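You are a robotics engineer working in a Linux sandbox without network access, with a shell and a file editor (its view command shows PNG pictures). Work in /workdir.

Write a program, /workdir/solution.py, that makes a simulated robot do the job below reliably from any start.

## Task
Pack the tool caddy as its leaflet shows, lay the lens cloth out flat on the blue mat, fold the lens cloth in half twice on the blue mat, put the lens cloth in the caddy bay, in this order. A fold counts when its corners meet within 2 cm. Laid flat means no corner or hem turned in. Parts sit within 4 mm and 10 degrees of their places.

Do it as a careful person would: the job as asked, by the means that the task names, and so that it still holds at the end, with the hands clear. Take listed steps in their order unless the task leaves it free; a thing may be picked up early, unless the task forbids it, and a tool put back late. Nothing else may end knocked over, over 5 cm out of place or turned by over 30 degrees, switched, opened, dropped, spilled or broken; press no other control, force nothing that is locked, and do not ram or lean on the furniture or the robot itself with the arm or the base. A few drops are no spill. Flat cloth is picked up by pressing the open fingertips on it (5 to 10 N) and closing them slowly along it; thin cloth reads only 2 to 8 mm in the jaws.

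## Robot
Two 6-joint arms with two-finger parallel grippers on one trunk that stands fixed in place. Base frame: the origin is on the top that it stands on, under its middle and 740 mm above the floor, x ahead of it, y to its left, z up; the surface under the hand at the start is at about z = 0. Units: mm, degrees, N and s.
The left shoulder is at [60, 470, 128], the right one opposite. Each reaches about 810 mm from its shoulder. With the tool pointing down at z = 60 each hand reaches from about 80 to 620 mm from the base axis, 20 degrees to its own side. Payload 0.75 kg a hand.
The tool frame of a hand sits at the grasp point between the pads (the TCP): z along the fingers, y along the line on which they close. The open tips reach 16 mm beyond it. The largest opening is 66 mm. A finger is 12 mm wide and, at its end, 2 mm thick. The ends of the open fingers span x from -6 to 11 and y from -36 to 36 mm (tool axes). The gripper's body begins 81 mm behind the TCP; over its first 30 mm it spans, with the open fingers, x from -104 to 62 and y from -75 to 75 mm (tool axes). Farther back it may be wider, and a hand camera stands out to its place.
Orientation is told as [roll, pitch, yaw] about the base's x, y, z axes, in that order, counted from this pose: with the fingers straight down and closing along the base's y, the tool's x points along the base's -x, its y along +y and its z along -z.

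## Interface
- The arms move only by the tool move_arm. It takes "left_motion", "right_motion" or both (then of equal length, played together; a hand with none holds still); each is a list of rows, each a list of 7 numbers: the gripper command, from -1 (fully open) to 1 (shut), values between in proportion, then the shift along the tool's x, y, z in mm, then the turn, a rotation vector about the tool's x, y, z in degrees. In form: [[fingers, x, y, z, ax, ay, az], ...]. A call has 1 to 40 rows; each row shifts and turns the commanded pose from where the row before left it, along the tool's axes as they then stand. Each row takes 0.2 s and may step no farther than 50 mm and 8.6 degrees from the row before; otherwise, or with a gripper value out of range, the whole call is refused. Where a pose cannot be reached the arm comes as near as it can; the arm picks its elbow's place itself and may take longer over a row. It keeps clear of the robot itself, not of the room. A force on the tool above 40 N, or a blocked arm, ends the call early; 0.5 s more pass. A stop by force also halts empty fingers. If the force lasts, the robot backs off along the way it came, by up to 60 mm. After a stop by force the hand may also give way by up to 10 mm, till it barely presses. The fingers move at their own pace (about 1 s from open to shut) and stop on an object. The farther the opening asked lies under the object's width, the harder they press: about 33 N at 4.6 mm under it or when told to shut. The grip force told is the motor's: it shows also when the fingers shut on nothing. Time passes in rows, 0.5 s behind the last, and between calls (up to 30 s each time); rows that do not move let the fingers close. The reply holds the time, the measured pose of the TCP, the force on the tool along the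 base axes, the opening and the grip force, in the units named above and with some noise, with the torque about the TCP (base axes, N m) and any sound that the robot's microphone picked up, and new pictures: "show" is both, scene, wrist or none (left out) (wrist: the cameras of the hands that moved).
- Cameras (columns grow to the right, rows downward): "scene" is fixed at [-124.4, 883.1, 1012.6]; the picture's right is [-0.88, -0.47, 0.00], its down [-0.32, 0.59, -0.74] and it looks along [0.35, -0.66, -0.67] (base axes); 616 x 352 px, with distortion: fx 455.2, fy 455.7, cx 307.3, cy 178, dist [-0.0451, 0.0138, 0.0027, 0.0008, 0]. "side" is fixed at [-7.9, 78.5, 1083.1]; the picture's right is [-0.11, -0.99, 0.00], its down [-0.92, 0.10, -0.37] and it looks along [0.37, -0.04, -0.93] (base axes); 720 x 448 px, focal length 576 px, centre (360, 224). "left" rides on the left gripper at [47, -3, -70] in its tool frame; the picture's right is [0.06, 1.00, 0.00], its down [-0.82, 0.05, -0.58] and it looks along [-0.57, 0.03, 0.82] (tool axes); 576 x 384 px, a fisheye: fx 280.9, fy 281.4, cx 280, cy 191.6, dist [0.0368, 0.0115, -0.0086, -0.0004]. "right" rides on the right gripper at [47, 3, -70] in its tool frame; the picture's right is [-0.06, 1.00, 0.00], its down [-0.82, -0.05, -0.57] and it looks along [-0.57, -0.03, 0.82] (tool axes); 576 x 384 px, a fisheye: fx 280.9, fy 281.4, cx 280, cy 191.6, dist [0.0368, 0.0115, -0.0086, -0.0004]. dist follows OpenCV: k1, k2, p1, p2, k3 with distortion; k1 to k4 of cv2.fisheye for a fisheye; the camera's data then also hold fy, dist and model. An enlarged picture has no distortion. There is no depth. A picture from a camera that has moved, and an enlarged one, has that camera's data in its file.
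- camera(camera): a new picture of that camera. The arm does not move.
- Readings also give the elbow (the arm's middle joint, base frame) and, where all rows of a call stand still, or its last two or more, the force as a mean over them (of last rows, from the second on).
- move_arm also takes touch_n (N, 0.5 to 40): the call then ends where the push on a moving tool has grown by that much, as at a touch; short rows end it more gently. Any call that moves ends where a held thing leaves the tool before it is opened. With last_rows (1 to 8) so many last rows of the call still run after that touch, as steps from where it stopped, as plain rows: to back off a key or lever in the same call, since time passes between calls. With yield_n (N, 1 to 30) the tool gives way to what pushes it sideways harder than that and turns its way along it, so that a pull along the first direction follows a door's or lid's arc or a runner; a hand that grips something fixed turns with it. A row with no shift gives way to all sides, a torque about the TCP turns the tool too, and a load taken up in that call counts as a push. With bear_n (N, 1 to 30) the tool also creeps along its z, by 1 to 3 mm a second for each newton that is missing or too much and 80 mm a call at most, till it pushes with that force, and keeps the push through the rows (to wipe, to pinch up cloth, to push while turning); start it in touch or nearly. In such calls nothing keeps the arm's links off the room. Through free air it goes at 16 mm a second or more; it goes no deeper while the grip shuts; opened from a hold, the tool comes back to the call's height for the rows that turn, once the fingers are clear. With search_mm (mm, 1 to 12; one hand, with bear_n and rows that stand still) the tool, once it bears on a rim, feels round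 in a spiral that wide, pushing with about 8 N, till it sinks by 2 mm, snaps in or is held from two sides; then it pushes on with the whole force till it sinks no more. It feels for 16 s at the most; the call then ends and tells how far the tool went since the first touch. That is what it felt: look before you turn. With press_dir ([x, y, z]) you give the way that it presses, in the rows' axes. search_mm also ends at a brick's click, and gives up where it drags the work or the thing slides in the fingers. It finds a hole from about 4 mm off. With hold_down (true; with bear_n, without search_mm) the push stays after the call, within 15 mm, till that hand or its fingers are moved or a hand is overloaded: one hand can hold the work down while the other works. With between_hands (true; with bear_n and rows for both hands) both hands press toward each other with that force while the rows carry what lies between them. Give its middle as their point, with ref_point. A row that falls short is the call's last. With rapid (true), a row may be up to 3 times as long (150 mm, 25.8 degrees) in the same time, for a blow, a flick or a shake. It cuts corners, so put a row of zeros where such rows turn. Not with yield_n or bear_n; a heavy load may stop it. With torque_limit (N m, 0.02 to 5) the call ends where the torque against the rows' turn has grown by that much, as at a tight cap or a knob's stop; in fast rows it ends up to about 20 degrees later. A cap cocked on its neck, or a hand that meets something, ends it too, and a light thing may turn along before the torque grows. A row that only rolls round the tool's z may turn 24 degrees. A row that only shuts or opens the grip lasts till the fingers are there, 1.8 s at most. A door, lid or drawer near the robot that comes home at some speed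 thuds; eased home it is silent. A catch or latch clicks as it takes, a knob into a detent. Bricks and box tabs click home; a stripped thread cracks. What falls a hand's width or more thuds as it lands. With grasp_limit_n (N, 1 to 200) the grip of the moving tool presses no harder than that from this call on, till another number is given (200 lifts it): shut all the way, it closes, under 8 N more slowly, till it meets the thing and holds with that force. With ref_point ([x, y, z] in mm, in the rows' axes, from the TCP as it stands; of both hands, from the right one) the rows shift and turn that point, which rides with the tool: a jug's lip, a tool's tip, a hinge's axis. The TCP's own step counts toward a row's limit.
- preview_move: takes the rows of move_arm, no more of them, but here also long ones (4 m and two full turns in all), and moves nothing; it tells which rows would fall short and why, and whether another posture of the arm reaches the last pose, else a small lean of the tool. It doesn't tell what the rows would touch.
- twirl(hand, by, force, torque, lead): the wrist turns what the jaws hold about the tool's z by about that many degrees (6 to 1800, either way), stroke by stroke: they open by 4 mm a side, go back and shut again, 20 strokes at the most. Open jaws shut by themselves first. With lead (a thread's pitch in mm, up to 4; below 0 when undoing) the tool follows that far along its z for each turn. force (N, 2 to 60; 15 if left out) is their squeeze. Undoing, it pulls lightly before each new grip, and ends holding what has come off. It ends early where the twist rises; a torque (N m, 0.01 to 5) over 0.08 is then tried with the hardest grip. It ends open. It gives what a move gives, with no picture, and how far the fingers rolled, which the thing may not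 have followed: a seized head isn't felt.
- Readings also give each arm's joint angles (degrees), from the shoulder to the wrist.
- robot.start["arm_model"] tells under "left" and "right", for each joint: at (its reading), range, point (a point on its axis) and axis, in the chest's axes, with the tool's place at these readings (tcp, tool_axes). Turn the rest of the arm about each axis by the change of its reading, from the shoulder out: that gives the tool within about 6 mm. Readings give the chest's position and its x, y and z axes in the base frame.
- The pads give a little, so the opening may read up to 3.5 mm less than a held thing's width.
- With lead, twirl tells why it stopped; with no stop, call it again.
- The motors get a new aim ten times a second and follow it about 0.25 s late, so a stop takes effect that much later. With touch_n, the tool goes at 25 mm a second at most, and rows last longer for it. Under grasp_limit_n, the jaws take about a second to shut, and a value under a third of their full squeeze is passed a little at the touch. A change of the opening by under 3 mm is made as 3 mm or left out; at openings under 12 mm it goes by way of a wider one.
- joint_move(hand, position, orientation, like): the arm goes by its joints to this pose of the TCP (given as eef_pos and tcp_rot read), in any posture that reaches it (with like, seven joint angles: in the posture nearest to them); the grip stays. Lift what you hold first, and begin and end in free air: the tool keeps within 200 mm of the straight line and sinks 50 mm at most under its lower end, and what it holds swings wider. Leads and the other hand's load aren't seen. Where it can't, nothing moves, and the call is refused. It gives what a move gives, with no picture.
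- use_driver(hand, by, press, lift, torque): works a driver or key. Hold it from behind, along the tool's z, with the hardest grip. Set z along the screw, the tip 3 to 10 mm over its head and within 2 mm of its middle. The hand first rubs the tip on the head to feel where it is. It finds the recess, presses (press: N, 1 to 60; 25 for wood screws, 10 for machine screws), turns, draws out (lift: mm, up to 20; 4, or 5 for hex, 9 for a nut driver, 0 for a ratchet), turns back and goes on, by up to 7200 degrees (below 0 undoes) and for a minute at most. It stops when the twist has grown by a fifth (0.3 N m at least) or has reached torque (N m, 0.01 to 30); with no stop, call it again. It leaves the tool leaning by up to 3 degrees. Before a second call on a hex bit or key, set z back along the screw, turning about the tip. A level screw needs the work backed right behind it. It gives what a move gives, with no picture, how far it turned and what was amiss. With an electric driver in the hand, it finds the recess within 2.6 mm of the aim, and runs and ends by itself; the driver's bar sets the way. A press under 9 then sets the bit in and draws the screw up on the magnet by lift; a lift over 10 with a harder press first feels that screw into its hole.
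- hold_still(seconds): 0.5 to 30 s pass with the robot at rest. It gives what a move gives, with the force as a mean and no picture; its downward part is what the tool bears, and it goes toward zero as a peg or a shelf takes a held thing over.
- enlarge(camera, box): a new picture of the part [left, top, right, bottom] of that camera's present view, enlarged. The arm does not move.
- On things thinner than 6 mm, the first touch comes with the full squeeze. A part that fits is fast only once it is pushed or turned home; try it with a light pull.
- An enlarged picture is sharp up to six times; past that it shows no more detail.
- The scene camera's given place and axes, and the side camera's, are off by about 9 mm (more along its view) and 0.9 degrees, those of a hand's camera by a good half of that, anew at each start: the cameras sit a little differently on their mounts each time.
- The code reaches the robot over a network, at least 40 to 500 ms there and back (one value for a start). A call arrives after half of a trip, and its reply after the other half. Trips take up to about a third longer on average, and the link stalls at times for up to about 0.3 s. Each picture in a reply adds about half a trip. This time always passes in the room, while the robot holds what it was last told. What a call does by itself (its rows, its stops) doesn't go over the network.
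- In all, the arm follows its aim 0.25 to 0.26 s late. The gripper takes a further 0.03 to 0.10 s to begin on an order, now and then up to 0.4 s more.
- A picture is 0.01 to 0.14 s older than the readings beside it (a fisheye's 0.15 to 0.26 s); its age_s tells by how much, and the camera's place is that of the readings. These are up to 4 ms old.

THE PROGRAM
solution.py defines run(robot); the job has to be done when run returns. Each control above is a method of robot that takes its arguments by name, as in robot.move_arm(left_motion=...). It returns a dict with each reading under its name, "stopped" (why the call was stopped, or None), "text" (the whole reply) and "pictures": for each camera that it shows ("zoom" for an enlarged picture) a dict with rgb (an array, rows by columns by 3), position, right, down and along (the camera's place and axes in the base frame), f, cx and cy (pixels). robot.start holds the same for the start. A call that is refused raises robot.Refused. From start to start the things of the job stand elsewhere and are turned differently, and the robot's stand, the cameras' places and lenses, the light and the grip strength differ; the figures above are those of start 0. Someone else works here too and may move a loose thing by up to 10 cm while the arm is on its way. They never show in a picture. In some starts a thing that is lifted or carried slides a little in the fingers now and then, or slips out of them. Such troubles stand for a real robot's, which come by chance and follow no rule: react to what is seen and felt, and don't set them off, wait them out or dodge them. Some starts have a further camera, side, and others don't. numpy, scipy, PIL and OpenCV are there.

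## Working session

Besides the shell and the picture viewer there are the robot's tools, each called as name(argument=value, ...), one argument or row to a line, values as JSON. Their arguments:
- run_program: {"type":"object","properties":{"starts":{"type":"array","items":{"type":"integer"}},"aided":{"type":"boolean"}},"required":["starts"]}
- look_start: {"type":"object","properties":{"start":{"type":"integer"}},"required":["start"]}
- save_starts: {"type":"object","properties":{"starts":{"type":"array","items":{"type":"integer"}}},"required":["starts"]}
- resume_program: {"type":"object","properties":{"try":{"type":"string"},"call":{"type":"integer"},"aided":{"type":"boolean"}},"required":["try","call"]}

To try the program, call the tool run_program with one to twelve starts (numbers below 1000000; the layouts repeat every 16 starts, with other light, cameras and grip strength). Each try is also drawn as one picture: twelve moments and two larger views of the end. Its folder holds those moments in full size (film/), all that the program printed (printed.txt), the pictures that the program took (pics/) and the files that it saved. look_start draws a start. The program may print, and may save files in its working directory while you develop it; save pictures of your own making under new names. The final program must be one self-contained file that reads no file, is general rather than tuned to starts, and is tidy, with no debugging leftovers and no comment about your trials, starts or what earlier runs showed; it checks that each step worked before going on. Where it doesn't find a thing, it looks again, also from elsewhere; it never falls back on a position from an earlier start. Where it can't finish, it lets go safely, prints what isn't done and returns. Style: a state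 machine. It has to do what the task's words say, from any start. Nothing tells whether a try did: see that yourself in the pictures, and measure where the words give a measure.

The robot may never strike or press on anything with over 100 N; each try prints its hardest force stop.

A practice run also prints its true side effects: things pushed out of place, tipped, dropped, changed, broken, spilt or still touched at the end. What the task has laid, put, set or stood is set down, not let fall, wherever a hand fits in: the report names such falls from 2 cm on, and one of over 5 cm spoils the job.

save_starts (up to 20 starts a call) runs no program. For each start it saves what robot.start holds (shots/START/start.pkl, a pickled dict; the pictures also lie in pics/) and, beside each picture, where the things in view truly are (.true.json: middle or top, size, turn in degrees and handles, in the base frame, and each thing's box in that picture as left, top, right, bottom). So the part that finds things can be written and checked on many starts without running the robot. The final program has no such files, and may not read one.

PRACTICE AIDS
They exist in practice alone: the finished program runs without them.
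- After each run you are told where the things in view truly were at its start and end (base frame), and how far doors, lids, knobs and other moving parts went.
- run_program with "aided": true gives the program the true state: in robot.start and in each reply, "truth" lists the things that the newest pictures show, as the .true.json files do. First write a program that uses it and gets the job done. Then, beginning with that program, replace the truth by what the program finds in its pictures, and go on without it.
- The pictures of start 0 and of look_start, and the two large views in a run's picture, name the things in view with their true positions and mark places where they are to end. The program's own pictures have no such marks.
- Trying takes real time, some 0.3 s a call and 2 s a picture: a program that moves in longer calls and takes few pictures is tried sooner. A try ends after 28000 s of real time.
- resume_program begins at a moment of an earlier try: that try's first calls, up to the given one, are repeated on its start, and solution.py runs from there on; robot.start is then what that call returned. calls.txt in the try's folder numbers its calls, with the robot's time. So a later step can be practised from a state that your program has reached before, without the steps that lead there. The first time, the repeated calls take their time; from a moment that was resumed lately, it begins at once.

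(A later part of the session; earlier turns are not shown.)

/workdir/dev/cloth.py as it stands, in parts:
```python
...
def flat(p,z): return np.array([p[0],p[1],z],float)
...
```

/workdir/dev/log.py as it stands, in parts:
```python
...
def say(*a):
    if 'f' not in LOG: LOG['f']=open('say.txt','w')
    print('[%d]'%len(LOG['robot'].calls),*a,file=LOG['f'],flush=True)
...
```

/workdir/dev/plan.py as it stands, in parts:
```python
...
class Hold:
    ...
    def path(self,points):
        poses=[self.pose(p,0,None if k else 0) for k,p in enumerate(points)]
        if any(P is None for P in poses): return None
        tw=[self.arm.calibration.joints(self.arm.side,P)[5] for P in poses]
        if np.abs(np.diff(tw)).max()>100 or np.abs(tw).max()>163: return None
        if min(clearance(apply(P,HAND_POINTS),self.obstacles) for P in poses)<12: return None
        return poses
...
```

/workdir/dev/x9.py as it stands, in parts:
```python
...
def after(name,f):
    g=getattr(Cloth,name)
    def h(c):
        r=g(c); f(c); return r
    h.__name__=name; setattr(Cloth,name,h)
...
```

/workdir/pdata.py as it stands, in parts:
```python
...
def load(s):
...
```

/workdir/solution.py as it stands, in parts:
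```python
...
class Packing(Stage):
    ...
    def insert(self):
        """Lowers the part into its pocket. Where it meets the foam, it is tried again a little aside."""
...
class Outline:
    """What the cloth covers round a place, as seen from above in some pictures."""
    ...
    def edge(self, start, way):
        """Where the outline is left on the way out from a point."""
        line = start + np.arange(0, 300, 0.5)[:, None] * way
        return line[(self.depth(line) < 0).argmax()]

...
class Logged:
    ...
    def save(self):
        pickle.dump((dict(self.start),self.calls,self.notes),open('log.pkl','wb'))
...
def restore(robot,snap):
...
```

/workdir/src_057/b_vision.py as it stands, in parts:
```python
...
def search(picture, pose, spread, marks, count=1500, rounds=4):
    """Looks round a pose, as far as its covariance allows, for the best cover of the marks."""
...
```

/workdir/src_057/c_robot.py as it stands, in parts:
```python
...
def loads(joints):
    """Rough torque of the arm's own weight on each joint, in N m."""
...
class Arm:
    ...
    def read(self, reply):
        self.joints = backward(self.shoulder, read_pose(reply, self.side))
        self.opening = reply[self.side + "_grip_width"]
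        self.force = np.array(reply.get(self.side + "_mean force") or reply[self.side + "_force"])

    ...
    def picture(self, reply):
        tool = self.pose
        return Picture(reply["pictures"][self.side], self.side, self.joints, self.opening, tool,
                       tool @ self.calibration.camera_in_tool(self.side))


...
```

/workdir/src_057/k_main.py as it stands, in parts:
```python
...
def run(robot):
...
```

```bash
cd /workdir && python3 res.py 04[3-9] 2>/dev/null | grep -c F2;  for p in 043 044 045 046 047 048; do python3 res.py $p 2>/dev/null | grep -oE "F2 z[^|]*\| n[^|]*\| F2[^|]*(\| n[^|]*\| F2[^|]*)*" | sed "s/^/$p /"; done | cut -c1-260; cat > tmp/mz.py <<'E'
import sys,glob,re,pickle,numpy as np
R=[]
for d in sorted(glob.glob('runs/05[567]_*')):
    notes=pickle.load(open(d+'/log.pkl','rb'))[2]
    st=None;before=after=flat=None
    for n in notes:
        if n[1]=='state': st=n[2]
        if n[1]=='outline':
            if st=='inspect': flat=n
            if st=='check_first_fold': before=n
            if st=='check_second_fold': after=n
    if after is None: continue
    c=flat[3][0]; k=np.argsort(c[:,0]); n,f=k[:2],k[2:]; o=[n[c[n,1].argmax()],f[c[f,1].argmax()],f[c[f,1].argmin()],n[c[n,1].argmin()]]
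    b,e=before[3][0][o],after[3][0][o]; P,Q=before[2],after[2]
    left=np.percentile(P[P[:,0]<P[:,0].min()+50,1],98)
    def ext(P,y0,y1):
        S=P[(P[:,1]>left-y1)&(P[:,1]<left-y0)]; rows=[S[(S[:,1]>y)&(S[:,1]<y+2.5),0] for y in np.arange(left-y1,left-y0-2,2.5)]
        return np.median([r.min() for r in rows if len(r)]),np.median([r.max() for r in rows if len(r)])
    n0,f0=ext(P,15,35); n1,f1=ext(Q,15,35)
    R.append([int(d[-3:]),n0-n1,f1-n0,f0-n0,e[0,0]-e[3,0],e[0,0]-e[2,0],e[0,0]-e[1,0]])
R=np.array(R); np.set_printoptions(linewidth=150,suppress=True)
for r in R[np.argsort(R[:,2])]: print('%d prot %3.0f spine %3.0f len %3.0f | c3 %3.0f in %3.0f out %3.0f'%tuple(r))
for name,y in (('pair',(R[:,5]+R[:,6])/2),('in',R[:,5]),('out',R[:,6])):
  for cols in ([1],[2],[1,2],[1,2,3]):
    X=np.c_[np.ones(len(R)),R[:,cols]-R[:,cols].mean(0)]; w=np.linalg.lstsq(X,y,rcond=None)[0]; print(name,cols,w.round(2),y.std().round(1),(y-X@w).std().round(1))
print(R.mean(0).round(1))
E
python3 tmp/mz.py
```

```text
0
046 F2 z3 7,-5,7 14,12,7 11,-12,10 (24/24) | n12,-7 | F2 z3 4,-7,6 10,7,2 9,-16,12 (23/25) 
046 F2 z3 6,1,5 30,15,2 24,-18,15 (33/35) | n23,-10 | F2 z3 -3,-5,4 17,14,3 16,-16,14 (30/31) | n18,-5 | F2 z3 -16,-8,4 4,14,4 7,-13,13 (29/29) | n17,3 | F2 z3 -11,-7,4 12,13,4 9,-12,15 (30/30) 
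046 F2 z3 2,-2,5 33,-8,5 25,2,5 (33/34) | n20,0 | F2 z3 -1,-2,5 26,-8,5 11,4,9 (27/27) | n14,0 | F2 z3 -8,-1,4 19,-5,8 4,7,10 (27/27) 
046 F2 z4 -14,9,4 17,7,15 -4,-12,16 (31/32) | n16,-2 | F2 z5 -20,8,5 6,7,19 -10,-12,9 (26/29) 
155 prot  28 spine  97 len 241 | c3  -0 in  19 out  24
137 prot  27 spine 102 len 232 | c3  -9 in  29 out  11
145 prot  21 spine 103 len 239 | c3   3 in  12 out  -0
154 prot  15 spine 104 len 234 | c3   9 in   7 out  11
144 prot  24 spine 105 len 242 | c3   8 in  25 out  23
142 prot   9 spine 106 len 238 | c3   1 in   6 out   8
150 prot  17 spine 109 len 240 | c3   1 in   8 out   6
143 prot   7 spine 110 len 240 | c3  -6 in   7 out   1
146 prot  12 spine 110 len 236 | c3   6 in   8 out   7
130 prot  14 spine 110 len 240 | c3   2 in  -1 out  -8
160 prot   6 spine 111 len 229 | c3  -6 in   1 out  -2
136 prot  11 spine 112 len 239 | c3   3 in  11 out  -0
132 prot  12 spine 113 len 235 | c3   1 in  13 out  -1
153 prot  10 spine 114 len 239 | c3   9 in   4 out -12
151 prot  15 spine 114 len 239 | c3  -2 in  15 out -17
161 prot  15 spine 115 len 251 | c3   1 in  11 out  -5
163 prot   7 spine 115 len 242 | c3  -7 in   4 out  -2
129 prot   5 spine 115 len 241 | c3  -4 in  -3 out  -6
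162 prot   2 spine 115 len 235 | c3  -1 in  -2 out  -5
134 prot   2 spine 116 len 241 | c3 -12 in -11 out -15
152 prot  10 spine 117 len 239 | c3   9 in   8 out  -3
156 prot   2 spine 117 len 249 | c3   2 in   1 out -13
157 prot   4 spine 117 len 239 | c3  -0 in  -2 out  -8
147 prot  14 spine 118 len 241 | c3  10 in   5 out -12
138 prot   4 spine 118 len 244 | c3   4 in   9 out   0
159 prot   3 spine 118 len 243 | c3   4 in  -1 out -12
131 prot   3 spine 119 len 237 | c3   2 in   0 out  -8
141 prot   4 spine 119 len 246 | c3  -1 in  -2 out -15
135 prot   3 spine 119 len 246 | c3  -3 in   0 out -15
140 prot  10 spine 120 len 237 | c3  13 in  -2 out  -8
164 prot   8 spine 120 len 242 | c3   7 in   2 out -18
148 prot  18 spine 121 len 240 | c3  17 in  -2 out -13
149 prot   7 spine 121 len 240 | c3   1 in   4 out -12
133 prot   3 spine 122 len 244 | c3  14 in  -1 out   1
139 prot  13 spine 124 len 241 | c3  11 in  -5 out -21
pair [1] [0.54 0.87] 8.7 6.1
pair [2] [ 0.54 -1.14] 8.7 4.8
pair [1, 2] [ 0.54  0.32 -0.9 ] 8.7 4.5
pair [1, 2, 3] [ 0.54  0.32 -0.91  0.07] 8.7 4.5
in [1] [5.05 0.88] 8.2 5.4
in [2] [ 5.05 -0.91] 8.2 5.9
in [1, 2] [ 5.05  0.61 -0.44] 8.2 5.0
in [1, 2, 3] [ 5.05  0.61 -0.48  0.13] 8.2 4.9
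out [1] [-3.97  0.86] 10.6 8.7
out [2] [-3.97 -1.37] 10.6 6.0
out [1, 2] [-3.97  0.03 -1.35] 10.6 6.0
out [1, 2, 3] [-3.97  0.03 -1.35 -0.  ] 10.6 6.0
[146.2  10.5 113.8 240.1   2.5   5.1  -4. ]
```

```bash
cd /workdir && cat > tmp/landn.py <<'E'
import sys,glob,re
def land(d):
    L=[l for l in open(d+'/say.txt') if 'why' not in l]
    i=[i for i,l in enumerate(L) if '>> fold_twice' in l]
    if not i: return None
    S=L[i[-1]:]; S=S[:next(j for j,l in enumerate(S) if '>> stow' in l)]
    two=[l for l in S if re.search(r'lead l .* r ',l) and 'open' in l]
    return int(re.search(r'\[(\d+)\]',two[-2])[1])
if __name__=='__main__': print(' '.join('%s:%d'%(d,land('runs/'+d)) for d in sys.argv[1:]))
E
PYTHONPATH=.:$PYTHONPATH python3 m.py 4 1800 $(python3 tmp/landn.py 057_start155 056_start142 057_start159 055_start139); sed -n 20,60p dev/log.py | cut -c1-260; grep -n "def look" -A16 src/f_workplace.py src/c_robot.py | cut -c1-170; sed -n '/^class Outline/,/def depth/p' src/h_outline.py
```

```text
def snapshot(body):
    return dict(room=(body.right_edge,), cal=body.calibration.__dict__, arms={a.side:(a.aim,a.grip,a.friction.__dict__) for a in (body.left,body.right)})
def restore(robot,snap):
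    body=Workplace.__new__(Workplace); body.robot=robot; body.reply=robot.start
    body.calibration=Calibration.__new__(Calibration); body.calibration.__dict__.update(snap['cal'])
    body.left,body.right=(Arm(robot,body.calibration,s) for s in ('left','right'))
    for a in (body.left,body.right):
        a.aim,a.grip,f=snap['arms'][a.side]; a.friction.__dict__.update(f); a.lost=False
    body.locator=Locator(body.calibration)
    body.backdrop=[s.placed(body.caddy) for s in (LEAFLET,WALL)]; body.right_edge=body.caddy[1,3]-470
    return body
def snap(body,tag=''):
    body.robot.note('snap',pickle.dumps(snapshot(body))); pass
def begin(robot):
    if 'SNAPS' in globals(): return restore(robot,pickle.loads(base64.b64decode(SNAPS[min(SNAPS,key=lambda t:abs(t-robot.start['time_s']))])))
    w=Workplace(robot); w.get_ready(); snap(w); return w
def shot(w,box=None,cam='side'):
    r=w.robot.enlarge(camera=cam,box=box) if box else w.robot.camera(camera=cam)
    c=truth(r,'lens cloth')
    if c: print(' [%d]'%len(w.robot.calls),' '.join('%d,%d,%d'%tuple(p) for p in c[0]['own_corners']),c[0]['lies_open'],int(c[0]['top_z']))
    return c[0] if c else None
def truth(reply,name):
    return [t for t in (reply.get('truth') or []) if t['name']==name]
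def run(robot):
    np.set_printoptions(suppress=True,precision=2,linewidth=200)
    robot=LOG['robot']=Logged(robot)
    try: trial(robot)
    except Exception: say(traceback.format_exc()); print(traceback.format_exc()[-300:])
    finally: robot.save()
src/c_robot.py:439:    def look(self, arm):
src/c_robot.py-440-        """A picture from the arm's camera, with the arm at rest."""
src/c_robot.py-441-        while arm.side not in self.reply.get("pictures", ()) or self.reply is self.robot.start:
src/c_robot.py-442-            self.wait(arm, look=True)
src/c_robot.py-443-        picture = arm.picture(self.reply)
src/c_robot.py-444-        self.reply = {**self.reply, "pictures": {name: data for name, data in self.reply["pictures"].items()
src/c_robot.py-445-                                                 if name != arm.side}}
src/c_robot.py-446-        return picture
class Outline:
    """What the cloth covers round a place, as seen from above in some pictures."""

    def __init__(self, pictures, middle, reach, height, solids=(), cell=1.25):
        self.pictures, self.low, self.cell, self.height = pictures, np.asarray(middle[:2]) - reach, cell, height
        ticks = np.arange(0, 2 * reach, cell)
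        points = level(self.low + grid(ticks, ticks), height)
        coarse = level(self.low + cell + grid(ticks[::3], ticks[::3]), height)
        cover = np.full(len(points), np.nan)
        for picture in pictures:
            eye = picture.camera[:3, 3]
            hidden = hidden_by(solids, eye, coarse, 4).reshape(len(ticks[::3]), -1)
            hidden = hidden.repeat(3, 0).repeat(3, 1)[:len(ticks), :len(ticks)].ravel()
            seen = picture.shows(points) & (unit(eye - points)[:, 2] > 0.4) & ~hidden
            cover = np.fmin(cover, np.where(seen, sample(picture.colours["yellow"], picture.project(points)), np.nan))
        cover = cover.reshape(len(ticks), -1)
        unseen = np.isnan(cover)
        nearest = ndimage.distance_transform_edt(unseen, return_distances=False, return_indices=True)
        mask = self._largest(cover[tuple(nearest)] > 0.5, ~unseen)
        self.area = mask.sum() * cell ** 2
        depths = ndimage.distance_transform_edt(mask) - ndimage.distance_transform_edt(~mask)
        self.depths = (depths * cell).astype(np.float32)
        rim = mask & ~ndimage.binary_erosion(mask)
        sure = ndimage.binary_erosion(~unseen, iterations=2)
        self.points = points[(rim & sure).ravel()]
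        self.in_view = len(self.points) / max(1, rim.sum())
        self.middle = points[mask.ravel()].mean(0) if mask.any() else points.mean(0)

    @staticmethod
    def _largest(mask, seen):
        """The patch of which most was seen, with the dark lines between its folds closed."""
        mask = cv2.morphologyEx(mask.astype(np.uint8), cv2.MORPH_CLOSE, np.ones((5, 5), np.uint8))
        labels, count = ndimage.label(mask)
        sizes = np.bincount(labels[seen], minlength=count + 2)[1:]
        return ndimage.binary_fill_holes(labels == sizes.argmax() + 1)

    def depth(self, points):
```

View /workdir/tmp/a.png

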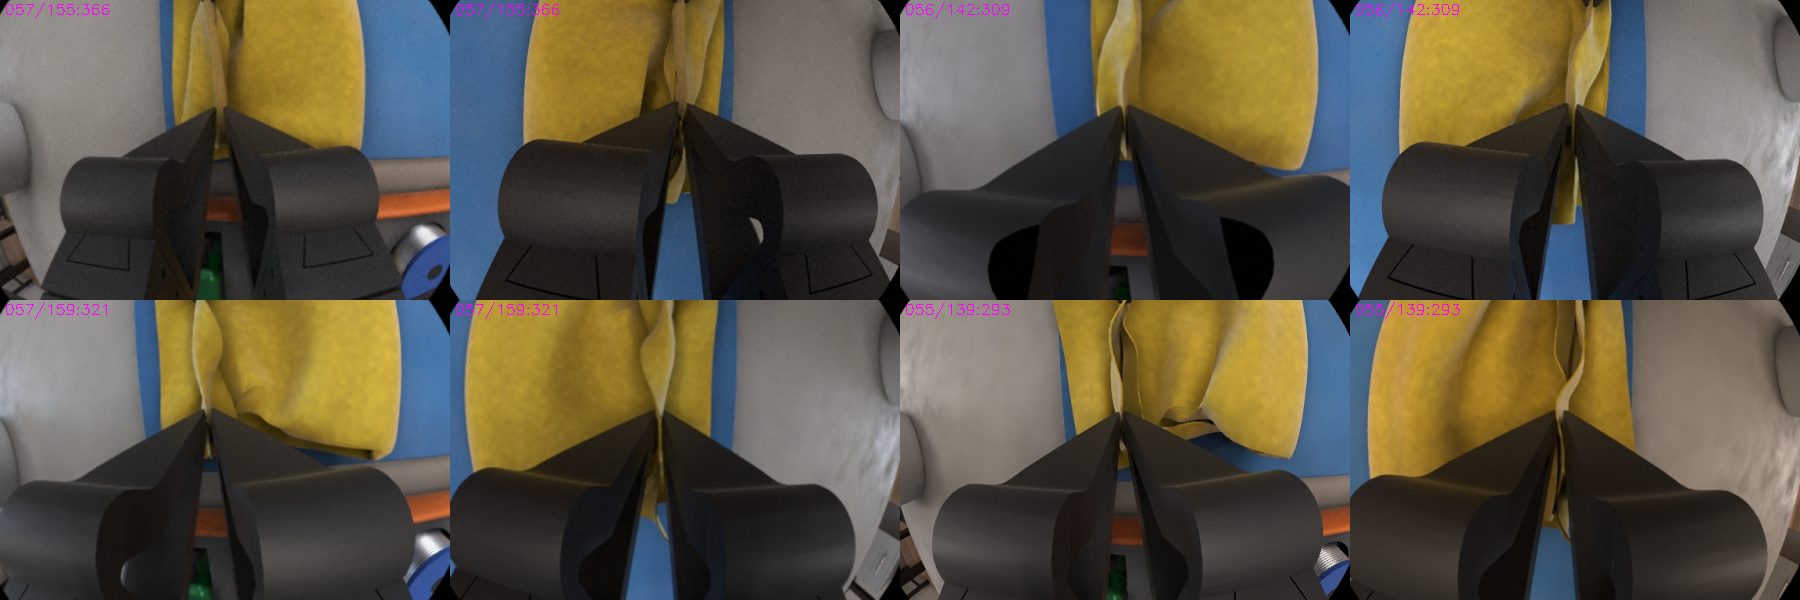

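```bash
cd /workdir && nproc && grep -n "def picture" -A12 src/c_robot.py | cut -c1-160; grep -n "def read\|def note\|def update" -A8 src/c_robot.py | head -40 | cut -c1-150; cat > tmp/sp.py <<'E'
import sys,glob,re,pickle,numpy as np,pic,types
from multiprocessing import Pool
sys.path.insert(0,'tmp'); from landn import land
import solution as S
def one(d):
    n=land(d)
    if n is None: return None
    st,calls,notes=pic.load(d[5:])
    state=None;before=after=flat=sn=None
    for q in notes:
        if q[1]=='state': state=q[2]
        if q[1]=='snap' and state=='fold_twice': sn=q[2]
        if q[1]=='outline':
            if state=='inspect': flat=q
            if state=='check_first_fold': before=q
            if state=='check_second_fold': after=q
    c=flat[3][0]; k=np.argsort(c[:,0]); a,f=k[:2],k[2:]; o=[a[c[a,1].argmax()],f[c[f,1].argmax()],f[c[f,1].argmin()],a[c[a,1].argmin()]]
    b,e=before[3][0][o],after[3][0][o]; P=before[2]
    reply=calls[n-1][2]
    for p in reply['pictures'].values(): p['rgb']=pic.rgb(p)
    w=S.restore(types.SimpleNamespace(start=reply),pickle.loads(sn))
    for arm in (w.left,w.right): arm.read(reply) if hasattr(arm,'read') else None
    pics={arm.side:arm.picture(reply) for arm in (w.left,w.right)}
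    tl,tr=w.left.tip,w.right.tip
    def near(y):
        return P[(abs(P[:,1]-y)<4)&(P[:,0]<P[:,0].mean()),0].mean()
    mid=(P[:,1].min()+P[:,1].max())/2
    out=[int(d[-3:]),e[0,0]-e[3,0],e[0,0]-e[2,0],e[0,0]-e[1,0],tl[0]-near(mid),tr[0]-near(mid),tl[1]-mid,near(mid)-near(tl[1]+25),b[0,0]-near(mid)]
    for side,dys in (('left',(25,10,-10)),('right',(-10,-45))):
        ol=S.Outline([pics[side]],tl+(70,0,0),90,10.0)
        for dy in dys: out.append(ol.edge(np.array([tl[0]+45,tl[1]+dy,10.]),np.array([1.,0,0]))[0]-near(mid))
    return out
if __name__=='__main__':
    R=np.array([r for r in Pool(6).map(one,sorted(glob.glob('runs/05[567]_*'))) if r]); np.save('tmp/sp.npy',R)
    for r in R[np.argsort(R[:,10])]: print('%d | c3 %3.0f in %3.0f out %3.0f | tips %3.0f %3.0f y %3.0f near %3.0f c0 %3.0f | L %3.0f %3.0f %3.0f R %3.0f %3.0f'%tuple(r))
    for name,y in (('pair',(R[:,2]+R[:,3])/2),('out',R[:,3])):
      for cols in ([4],[9],[10],[11],[12],[10,4],[9,4],[10,7],[10,4,7]):
        X=np.c_[np.ones(len(R)),R[:,cols]-R[:,cols].mean(0)]; w=np.linalg.lstsq(X,y,rcond=None)[0]; print(name,cols,w.round(2),y.std().round(1),(y-X@w).std().round(1))
    print(R.mean(0).round(1))
E
PYTHONPATH=.:$PYTHONPATH timeout 300 python3 tmp/sp.py
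```

```text
2
353:    def picture(self, reply):
354-        tool = self.pose
355-        return Picture(reply["pictures"][self.side], self.side, self.joints, self.opening, tool,
356-                       tool @ self.calibration.camera_in_tool(self.side))
357-
358-
359-class Body:
360-    """Both arms, and the calls that move them."""
361-
362-    def __init__(self, robot):
363-        self.robot = robot
364-        self.calibration = Calibration(robot.start)
365-        self.left, self.right = (Arm(robot, self.calibration, side) for side in ("left", "right"))
196:def read_pose(reply, side):
197-    rotation = Rotation.from_euler("xyz", reply[side + "_tcp_rot"], degrees=True).as_matrix()
198-    return frame(reply[side + "_eef_pos"], rotation @ POINTING_DOWN)
199-
200-
201-class Friction:
202-    """How far each joint's command must lead it to move it, either way. Learnt on the go."""
203-
204-    BASE = np.array([[-0.11, -0.68, -0.2, -0.1, -0.22, -0.1], [0.11, 0.26, 0.08, 0.1, 0.24, 0.1]])
--
232:    def read(self, reply):
233-        self.joints = backward(self.shoulder, read_pose(reply, self.side))
234-        self.opening = reply[self.side + "_grip_width"]
235-        self.force = np.array(reply.get(self.side + "_mean force") or reply[self.side + "_force"])
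236-
237-    @property
238-    def pose(self):
239-        return self.calibration.tool(self.side, self.joints)
240-
137 | c3  -9 in  29 out  11 | tips  27  20 y  18 near   3 c0  -4 | L  99  99  98 R 101  98
155 | c3  -0 in  19 out  24 | tips  25  26 y  13 near  -3 c0   4 | L 104 100  97 R  99  97
154 | c3   9 in   7 out  11 | tips  24  26 y  13 near  -1 c0   0 | L 103 102 100 R 100  95
162 | c3  -1 in  -2 out  -5 | tips  26  25 y   5 near   0 c0   1 | L 104 104 103 R 105 103
145 | c3   3 in  12 out  -0 | tips  25  21 y   7 near   1 c0  -2 | L 106 106 106 R 107 102
144 | c3   8 in  25 out  23 | tips  24  17 y  11 near  -3 c0   2 | L 108 107 106 R 106 103
142 | c3   1 in   6 out   8 | tips  26  18 y  17 near  -5 c0   7 | L 110 107 106 R 110 103
150 | c3   1 in   8 out   6 | tips  23  18 y   9 near  -1 c0  -0 | L 109 109 107 R 106  99
143 | c3  -6 in   7 out   1 | tips  25  18 y   9 near   0 c0   1 | L 111 109 108 R 108 107
133 | c3  14 in  -1 out   1 | tips  28  25 y   7 near   2 c0   8 | L 111 111 112 R 114 114
152 | c3   9 in   8 out  -3 | tips  24  19 y   9 near  -1 c0   4 | L 108 112 115 R 116 111
148 | c3  17 in  -2 out -13 | tips  24  17 y  11 near   1 c0   2 | L 111 112 111 R 112 107
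160 | c3  -6 in   1 out  -2 | tips  26  25 y   7 near  -1 c0  -2 | L 112 112 112 R 113 110
129 | c3  -4 in  -3 out  -6 | tips  27  19 y  15 near  -1 c0   1 | L 114 113 110 R 111 105
161 | c3   1 in  11 out  -5 | tips  26  23 y  40 near -43 c0  -3 | L 113 113 112 R 132 108
130 | c3   2 in  -1 out  -8 | tips  28  23 y  16 near  -0 c0  -2 | L 114 114 112 R 114 110
136 | c3   3 in  11 out  -0 | tips  27  24 y  13 near  -2 c0   6 | L 114 114 113 R 114 113
146 | c3   6 in   8 out   7 | tips  23  19 y  10 near  -3 c0   1 | L 114 114 111 R 111 109
156 | c3   2 in   1 out -13 | tips  27  25 y  11 near  -2 c0   2 | L 114 114 111 R 113 110
132 | c3   1 in  13 out  -1 | tips  26  24 y   8 near  -2 c0   0 | L 115 115 116 R 116 118
153 | c3   9 in   4 out -12 | tips  25  23 y  13 near  -2 c0   2 | L 116 115 115 R 124 116
134 | c3 -12 in -11 out -15 | tips  27  20 y  15 near   2 c0  -5 | L 115 115 114 R 115 113
147 | c3  10 in   5 out -12 | tips  26  18 y   8 near  -0 c0  -2 | L 115 115 115 R 118 119
164 | c3   7 in   2 out -18 | tips  26  25 y  21 near   1 c0  -1 | L 112 116 115 R 115 111
141 | c3  -1 in  -2 out -15 | tips  24  19 y   8 near   3 c0  -7 | L 118 116 115 R 116 114
135 | c3  -3 in   0 out -15 | tips  28  22 y  12 near   1 c0  -3 | L 117 117 115 R 120 118
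139 | c3  11 in  -5 out -21 | tips  28  24 y  12 near   1 c0  -3 | L 118 118 117 R 118 113
163 | c3  -7 in   4 out  -2 | tips  27  22 y  20 near  -4 c0   4 | L 118 118 116 R 116 113
157 | c3  -0 in  -2 out  -8 | tips  26  25 y  11 near  -2 c0  -0 | L 120 118 115 R 115 112
140 | c3  13 in  -2 out  -8 | tips  30  22 y  18 near  -0 c0   3 | L 118 118 118 R 119 117
131 | c3   2 in   0 out  -8 | tips  27  20 y  17 near  -3 c0   3 | L 119 119 118 R 124 120
151 | c3  -2 in  15 out -17 | tips  26  19 y  11 near  -4 c0   9 | L 119 119 119 R 144 120
149 | c3   1 in   4 out -12 | tips  25  17 y  10 near   1 c0  -0 | L 119 119 117 R 117 114
138 | c3   4 in   9 out   0 | tips  27  22 y  20 near  -2 c0  11 | L 123 121 120 R 124 124
159 | c3   4 in  -1 out -12 | tips  27  25 y  17 near  -2 c0   2 | L 125 121 118 R 118 113
pair [4] [ 0.54 -2.17] 8.7 8.0
pair [9] [ 0.54 -0.94] 8.7 6.8
pair [10] [ 0.54 -1.06] 8.7 6.3
pair [11] [ 0.54 -1.  ] 8.7 6.5
pair [12] [ 0.54 -0.48] 8.7 7.6
pair [10, 4] [ 0.54 -0.97 -0.97] 8.7 6.2
pair [9, 4] [ 0.54 -0.84 -1.07] 8.7 6.7
pair [10, 7] [ 0.54 -1.07 -0.2 ] 8.7 6.2
pair [10, 4, 7] [ 0.54 -0.98 -0.95 -0.19] 8.7 6.0
out [4] [-3.97 -2.63] 10.6 9.8
out [9] [-3.97 -1.18] 10.6 8.2
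out [10] [-3.97 -1.37] 10.6 7.3
out [11] [-3.97 -1.33] 10.6 7.3
out [12] [-3.97 -0.78] 10.6 8.2
out [10, 4] [-3.97 -1.27 -1.06] 10.6 7.1
out [9, 4] [-3.97 -1.06 -1.24] 10.6 8.0
out [10, 7] [-3.97 -1.37 -0.15] 10.6 7.2
out [10, 4, 7] [-3.97 -1.28 -1.04 -0.14] 10.6 7.1
[146.2   2.5   5.1  -4.   25.9  21.5  13.2  -2.1   1.1 113.3 112.9 111.8
 114.6 110.2]
```

```bash
cd /workdir && cat > tmp/sp2.py <<'E'
import subprocess,re,numpy as np
R=np.load('tmp/sp.npy'); T=subprocess.run(['python3','res.py','055','056','057'],capture_output=True,text=True).stdout
D={}
for l in T.splitlines():
    m=re.findall(r'(?:F2|end) z\d+ (\S+) (\S+) (\S+) ',l)
    if len(m)>=2: D[100+int(l[:2])]=[np.array([[0,0]]+[list(map(int,p.split(',')))[:2] for p in q],float) for q in m[-2:]]
F=np.array([D[int(r[0])][0] for r in R]);E=np.array([D[int(r[0])][1] for r in R])
sp=lambda c:np.linalg.norm(c[...,:,None,:]-c[...,None,:,:],axis=-1).max((-1,-2))
N=np.random.default_rng(0).normal(0,2,(300,len(R),1,2))
for g in (0,0.8,1.2,1.6):
    row=[]
    for d in (-2,0,2,4,6,8):
        s=np.array([0,0,1,1])[:,None]*(np.c_[np.clip(d+g*(R[:,10]-113),-12,14),np.zeros(len(R))][:,None]+N)
        row.append('%d:%.2f/%.2f'%(d,(sp(F+s)<=20).mean(),(sp(E+s)<=20).mean()))
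    print(g,*row)
for dy in (-4,-2,0,2,4):
    s=np.array([0,0,1,1])[:,None]*(np.c_[np.clip(3+1.2*(R[:,10]-113),-12,14),np.full(len(R),dy)][:,None]+N); k=R[:,0]>140
    print(dy,(sp(F+s)<=20)[:,k].mean().round(2),(sp(E+s)<=20)[:,k].mean().round(2))
E
python3 tmp/sp2.py; for d in runs/057_*; do echo -n "${d: -3} "; grep -v why $d/say.txt | sed -n '/>> check_second_fold/,/<< check_second_fold/p' | grep -E "miss" | sed -E 's/.*miss (\S+) at (\S+) lower (\S+).*/miss \1 at \2 lower \3/' | tr '\n' ' '; echo; done; cat dev/x10.py dev/x11.py | cut -c1-200
```

```text
153 miss 0,-11,0 at 247,19,0 lower 224,62 
154 miss -27,0,0 at 249,-27,0 lower 225,15 
155 miss -35,-11,0 at 256,13,0 lower 233,55 
156 miss 0,-5,0 at 252,13,0 lower 230,56 
157 miss 0,-6,0 at 250,12,0 lower 227,55 
158 
159 miss 0,-7,0 at 259,18,0 lower 238,61 
160 miss -11,-4,0 at 256,61,0 lower 231,103 
161 miss -18,1,0 at 254,58,0 lower 227,18 
162 miss -16,-3,0 at 252,-34,0 lower 228,8 
163 miss -9,-6,0 at 257,20,0 lower 236,63 
164 miss -11,0,0 at 250,23,0 lower 227,66 
def corner_near(w,p):
    t=true_cloth(w)
    return '' if t is None else ' '.join(ints(q) for q in t[0] if np.linalg.norm(q-p)<45)
spy(Hands,'smooth',lambda h,r,s:say('    stroke layers',s.layers,'end',ints(s.end),'|',corner_near(h.place,s.end)))
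spy(Cloth,'lifts_clear',lambda c,r,*a:say('    lifts clear',r))
def nudge2(h,start,shift,f=Hands.nudge):
    f(h,start,shift); say('    nudge',ints(start),ints(shift),'tip',*[ints(a.tip) for a in h.holds],'|',cloth_line(h.place))
Hands.nudge=nudge2
spy(Cloth,'worst_miss',lambda c,r,*a:say('    miss',ints(r[1]),'at',ints(r[0]),'lower',ints(c.lower[:2,3]),'%.1f'%yaw_of(c.lower)))
def variant(n): pass
def lead_spy(h,r,tracks,*a):
    if len(next(iter(tracks.values())))>9 and all(t[-1].opening==0 for t in tracks.values()): say('    swept',*['%s o%.1f'%(a.side[0],a.opening) for a in tracks])
spy(Hands,'lead',lead_spy)

spy(Cloth,'diagonals',lambda c,r:say('    diag',ints(r[0][0]),ints(r[0][1]),'%.1f'%r[1]))
def press_apart(h,stations,by,f=Hands.draw_apart):
    n=len(LOG['robot'].calls); f(h,stations,by)
    say('    apart by %.1f'%by,*['%.1f'%apart(*(apply(read_pose(r,s),TIP) for s in('left','right'))) for _,_,r in LOG['robot'].calls[n:][-8:]])
Hands.draw_apart=press_apartTraceback (most recent call last):
  File "/workdir/tmp/sp2.py", line 7, in <module>
    F=np.array([D[int(r[0])][0] for r in R]);E=np.array([D[int(r[0])][1] for r in R])
                ~^^^^^^^^^^^
KeyError: 141
```

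```bash
cd /workdir && sed -i "s/T=subprocess.run(\['python3','res.py','055','056','057'\],capture_output=True,text=True).stdout/T=''.join(subprocess.run(['python3','res.py',p],capture_output=True,text=True).stdout for p in ('055','056','057'))/" tmp/sp2.py; python3 tmp/sp2.py
```

```text
0 -2:0.57/0.41 0:0.59/0.44 2:0.61/0.45 4:0.61/0.43 6:0.59/0.40 8:0.54/0.36
0.8 -2:0.63/0.49 0:0.64/0.49 2:0.64/0.47 4:0.62/0.44 6:0.58/0.41 8:0.53/0.39
1.2 -2:0.62/0.50 0:0.64/0.49 2:0.64/0.47 4:0.62/0.45 6:0.59/0.44 8:0.56/0.42
1.6 -2:0.61/0.50 0:0.62/0.49 2:0.62/0.47 4:0.61/0.46 6:0.59/0.45 8:0.56/0.43
-4 0.66 0.4
-2 0.69 0.43
0 0.7 0.45
2 0.68 0.47
4 0.66 0.47
```

```bash
cd /workdir && for p in 039 040 041 042 043 044 045 046 047 048 049 054 055 056; do python3 res.py $p 2>/dev/null | grep -oE "F1 [^|]*\| n[^|]*\| F1[^|]*(\| n[^|]*\| F1[^|]*)*" | sed "s/^/$p /"; done | cut -c1-230; cat >> tmp/sp2.py <<'E'
G=np.arange(-24,25,1.)
for name,C in (('F2',F),('end',E)):
    al=np.min([sp(C+np.array([0,0,1,1])[:,None]*(x,0)) for x in G],0); both=np.min([sp(C+np.array([0,0,1,1])[:,None]*(x,y)) for x in G for y in G[8:-8]],0)
    print(name,(sp(C)<=20).mean().round(2),(al<=20).mean().round(2),(both<=20).mean().round(2),'pairs',(np.maximum(np.linalg.norm(C[:,0]-C[:,3],axis=1),np.linalg.norm(C[:,1]-C[:,2],axis=1))<=20).mean().round(2),'centroid',(np.linalg.norm(C-C.mean(1,keepdims=True),axis=2).max(1)<=20).mean().round(2))
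E
python3 tmp/sp2.py | tail -2
```

```text
046 F1 -7,-7,8 -8,18,7 | n0,-14 | F1 -7,-7,8 -4,11,8 
046 F1 -13,-1,5 -13,20,8 | n1,-19 | F1 -6,4,6 -6,9,10 
046 F1 8,3,6 10,-8,12 | n20,6 | F1 20,9,0 10,-8,12 | n20,-5 | F1 23,5,2 10,-8,12 | n19,-4 | F1 19,6,0 10,-8,12 
046 F1 -8,-1,-1 -7,17,11 | n-1,-14 | F1 -6,1,1 -4,8,10 
047 F1 3,-3,14 3,16,1 | n-1,-14 | F1 3,-2,14 7,7,8 
047 F1 6,-2,3 0,21,2 | n1,19 | F1 5,-2,3 -1,30,0 
049 F1 14,21,4 11,-15,16 | n-2,-28 | F1 18,24,4 15,-32,11 | n-6,-28 | F1 26,25,5 19,-46,2 | n-11,-29 | F1 27,25,5 14,-33,1 
049 F1 -1,-7,1 2,-21,14 | n-11,-22 | F1 0,-8,1 5,-31,4 | n-9,-22 | F1 3,-8,3 4,-27,6 | n-14,-11 | F1 3,-8,3 2,-28,5 
049 F1 -25,-14,1 -47,57,7 | n5,-45 | F1 -17,-54,9 -52,60,4 | n19,-23 | F1 -2,-76,10 -57,61,4 | n3,-24 | F1 -4,-83,10 -65,61,4 
054 F1 5,-6,8 1,0,2 | n-7,13 | F1 5,-6,8 -4,6,1 
F2 0.6 0.8 0.83 pairs 0.77 centroid 0.97
end 0.46 0.63 0.69 pairs 0.6 centroid 0.86
```

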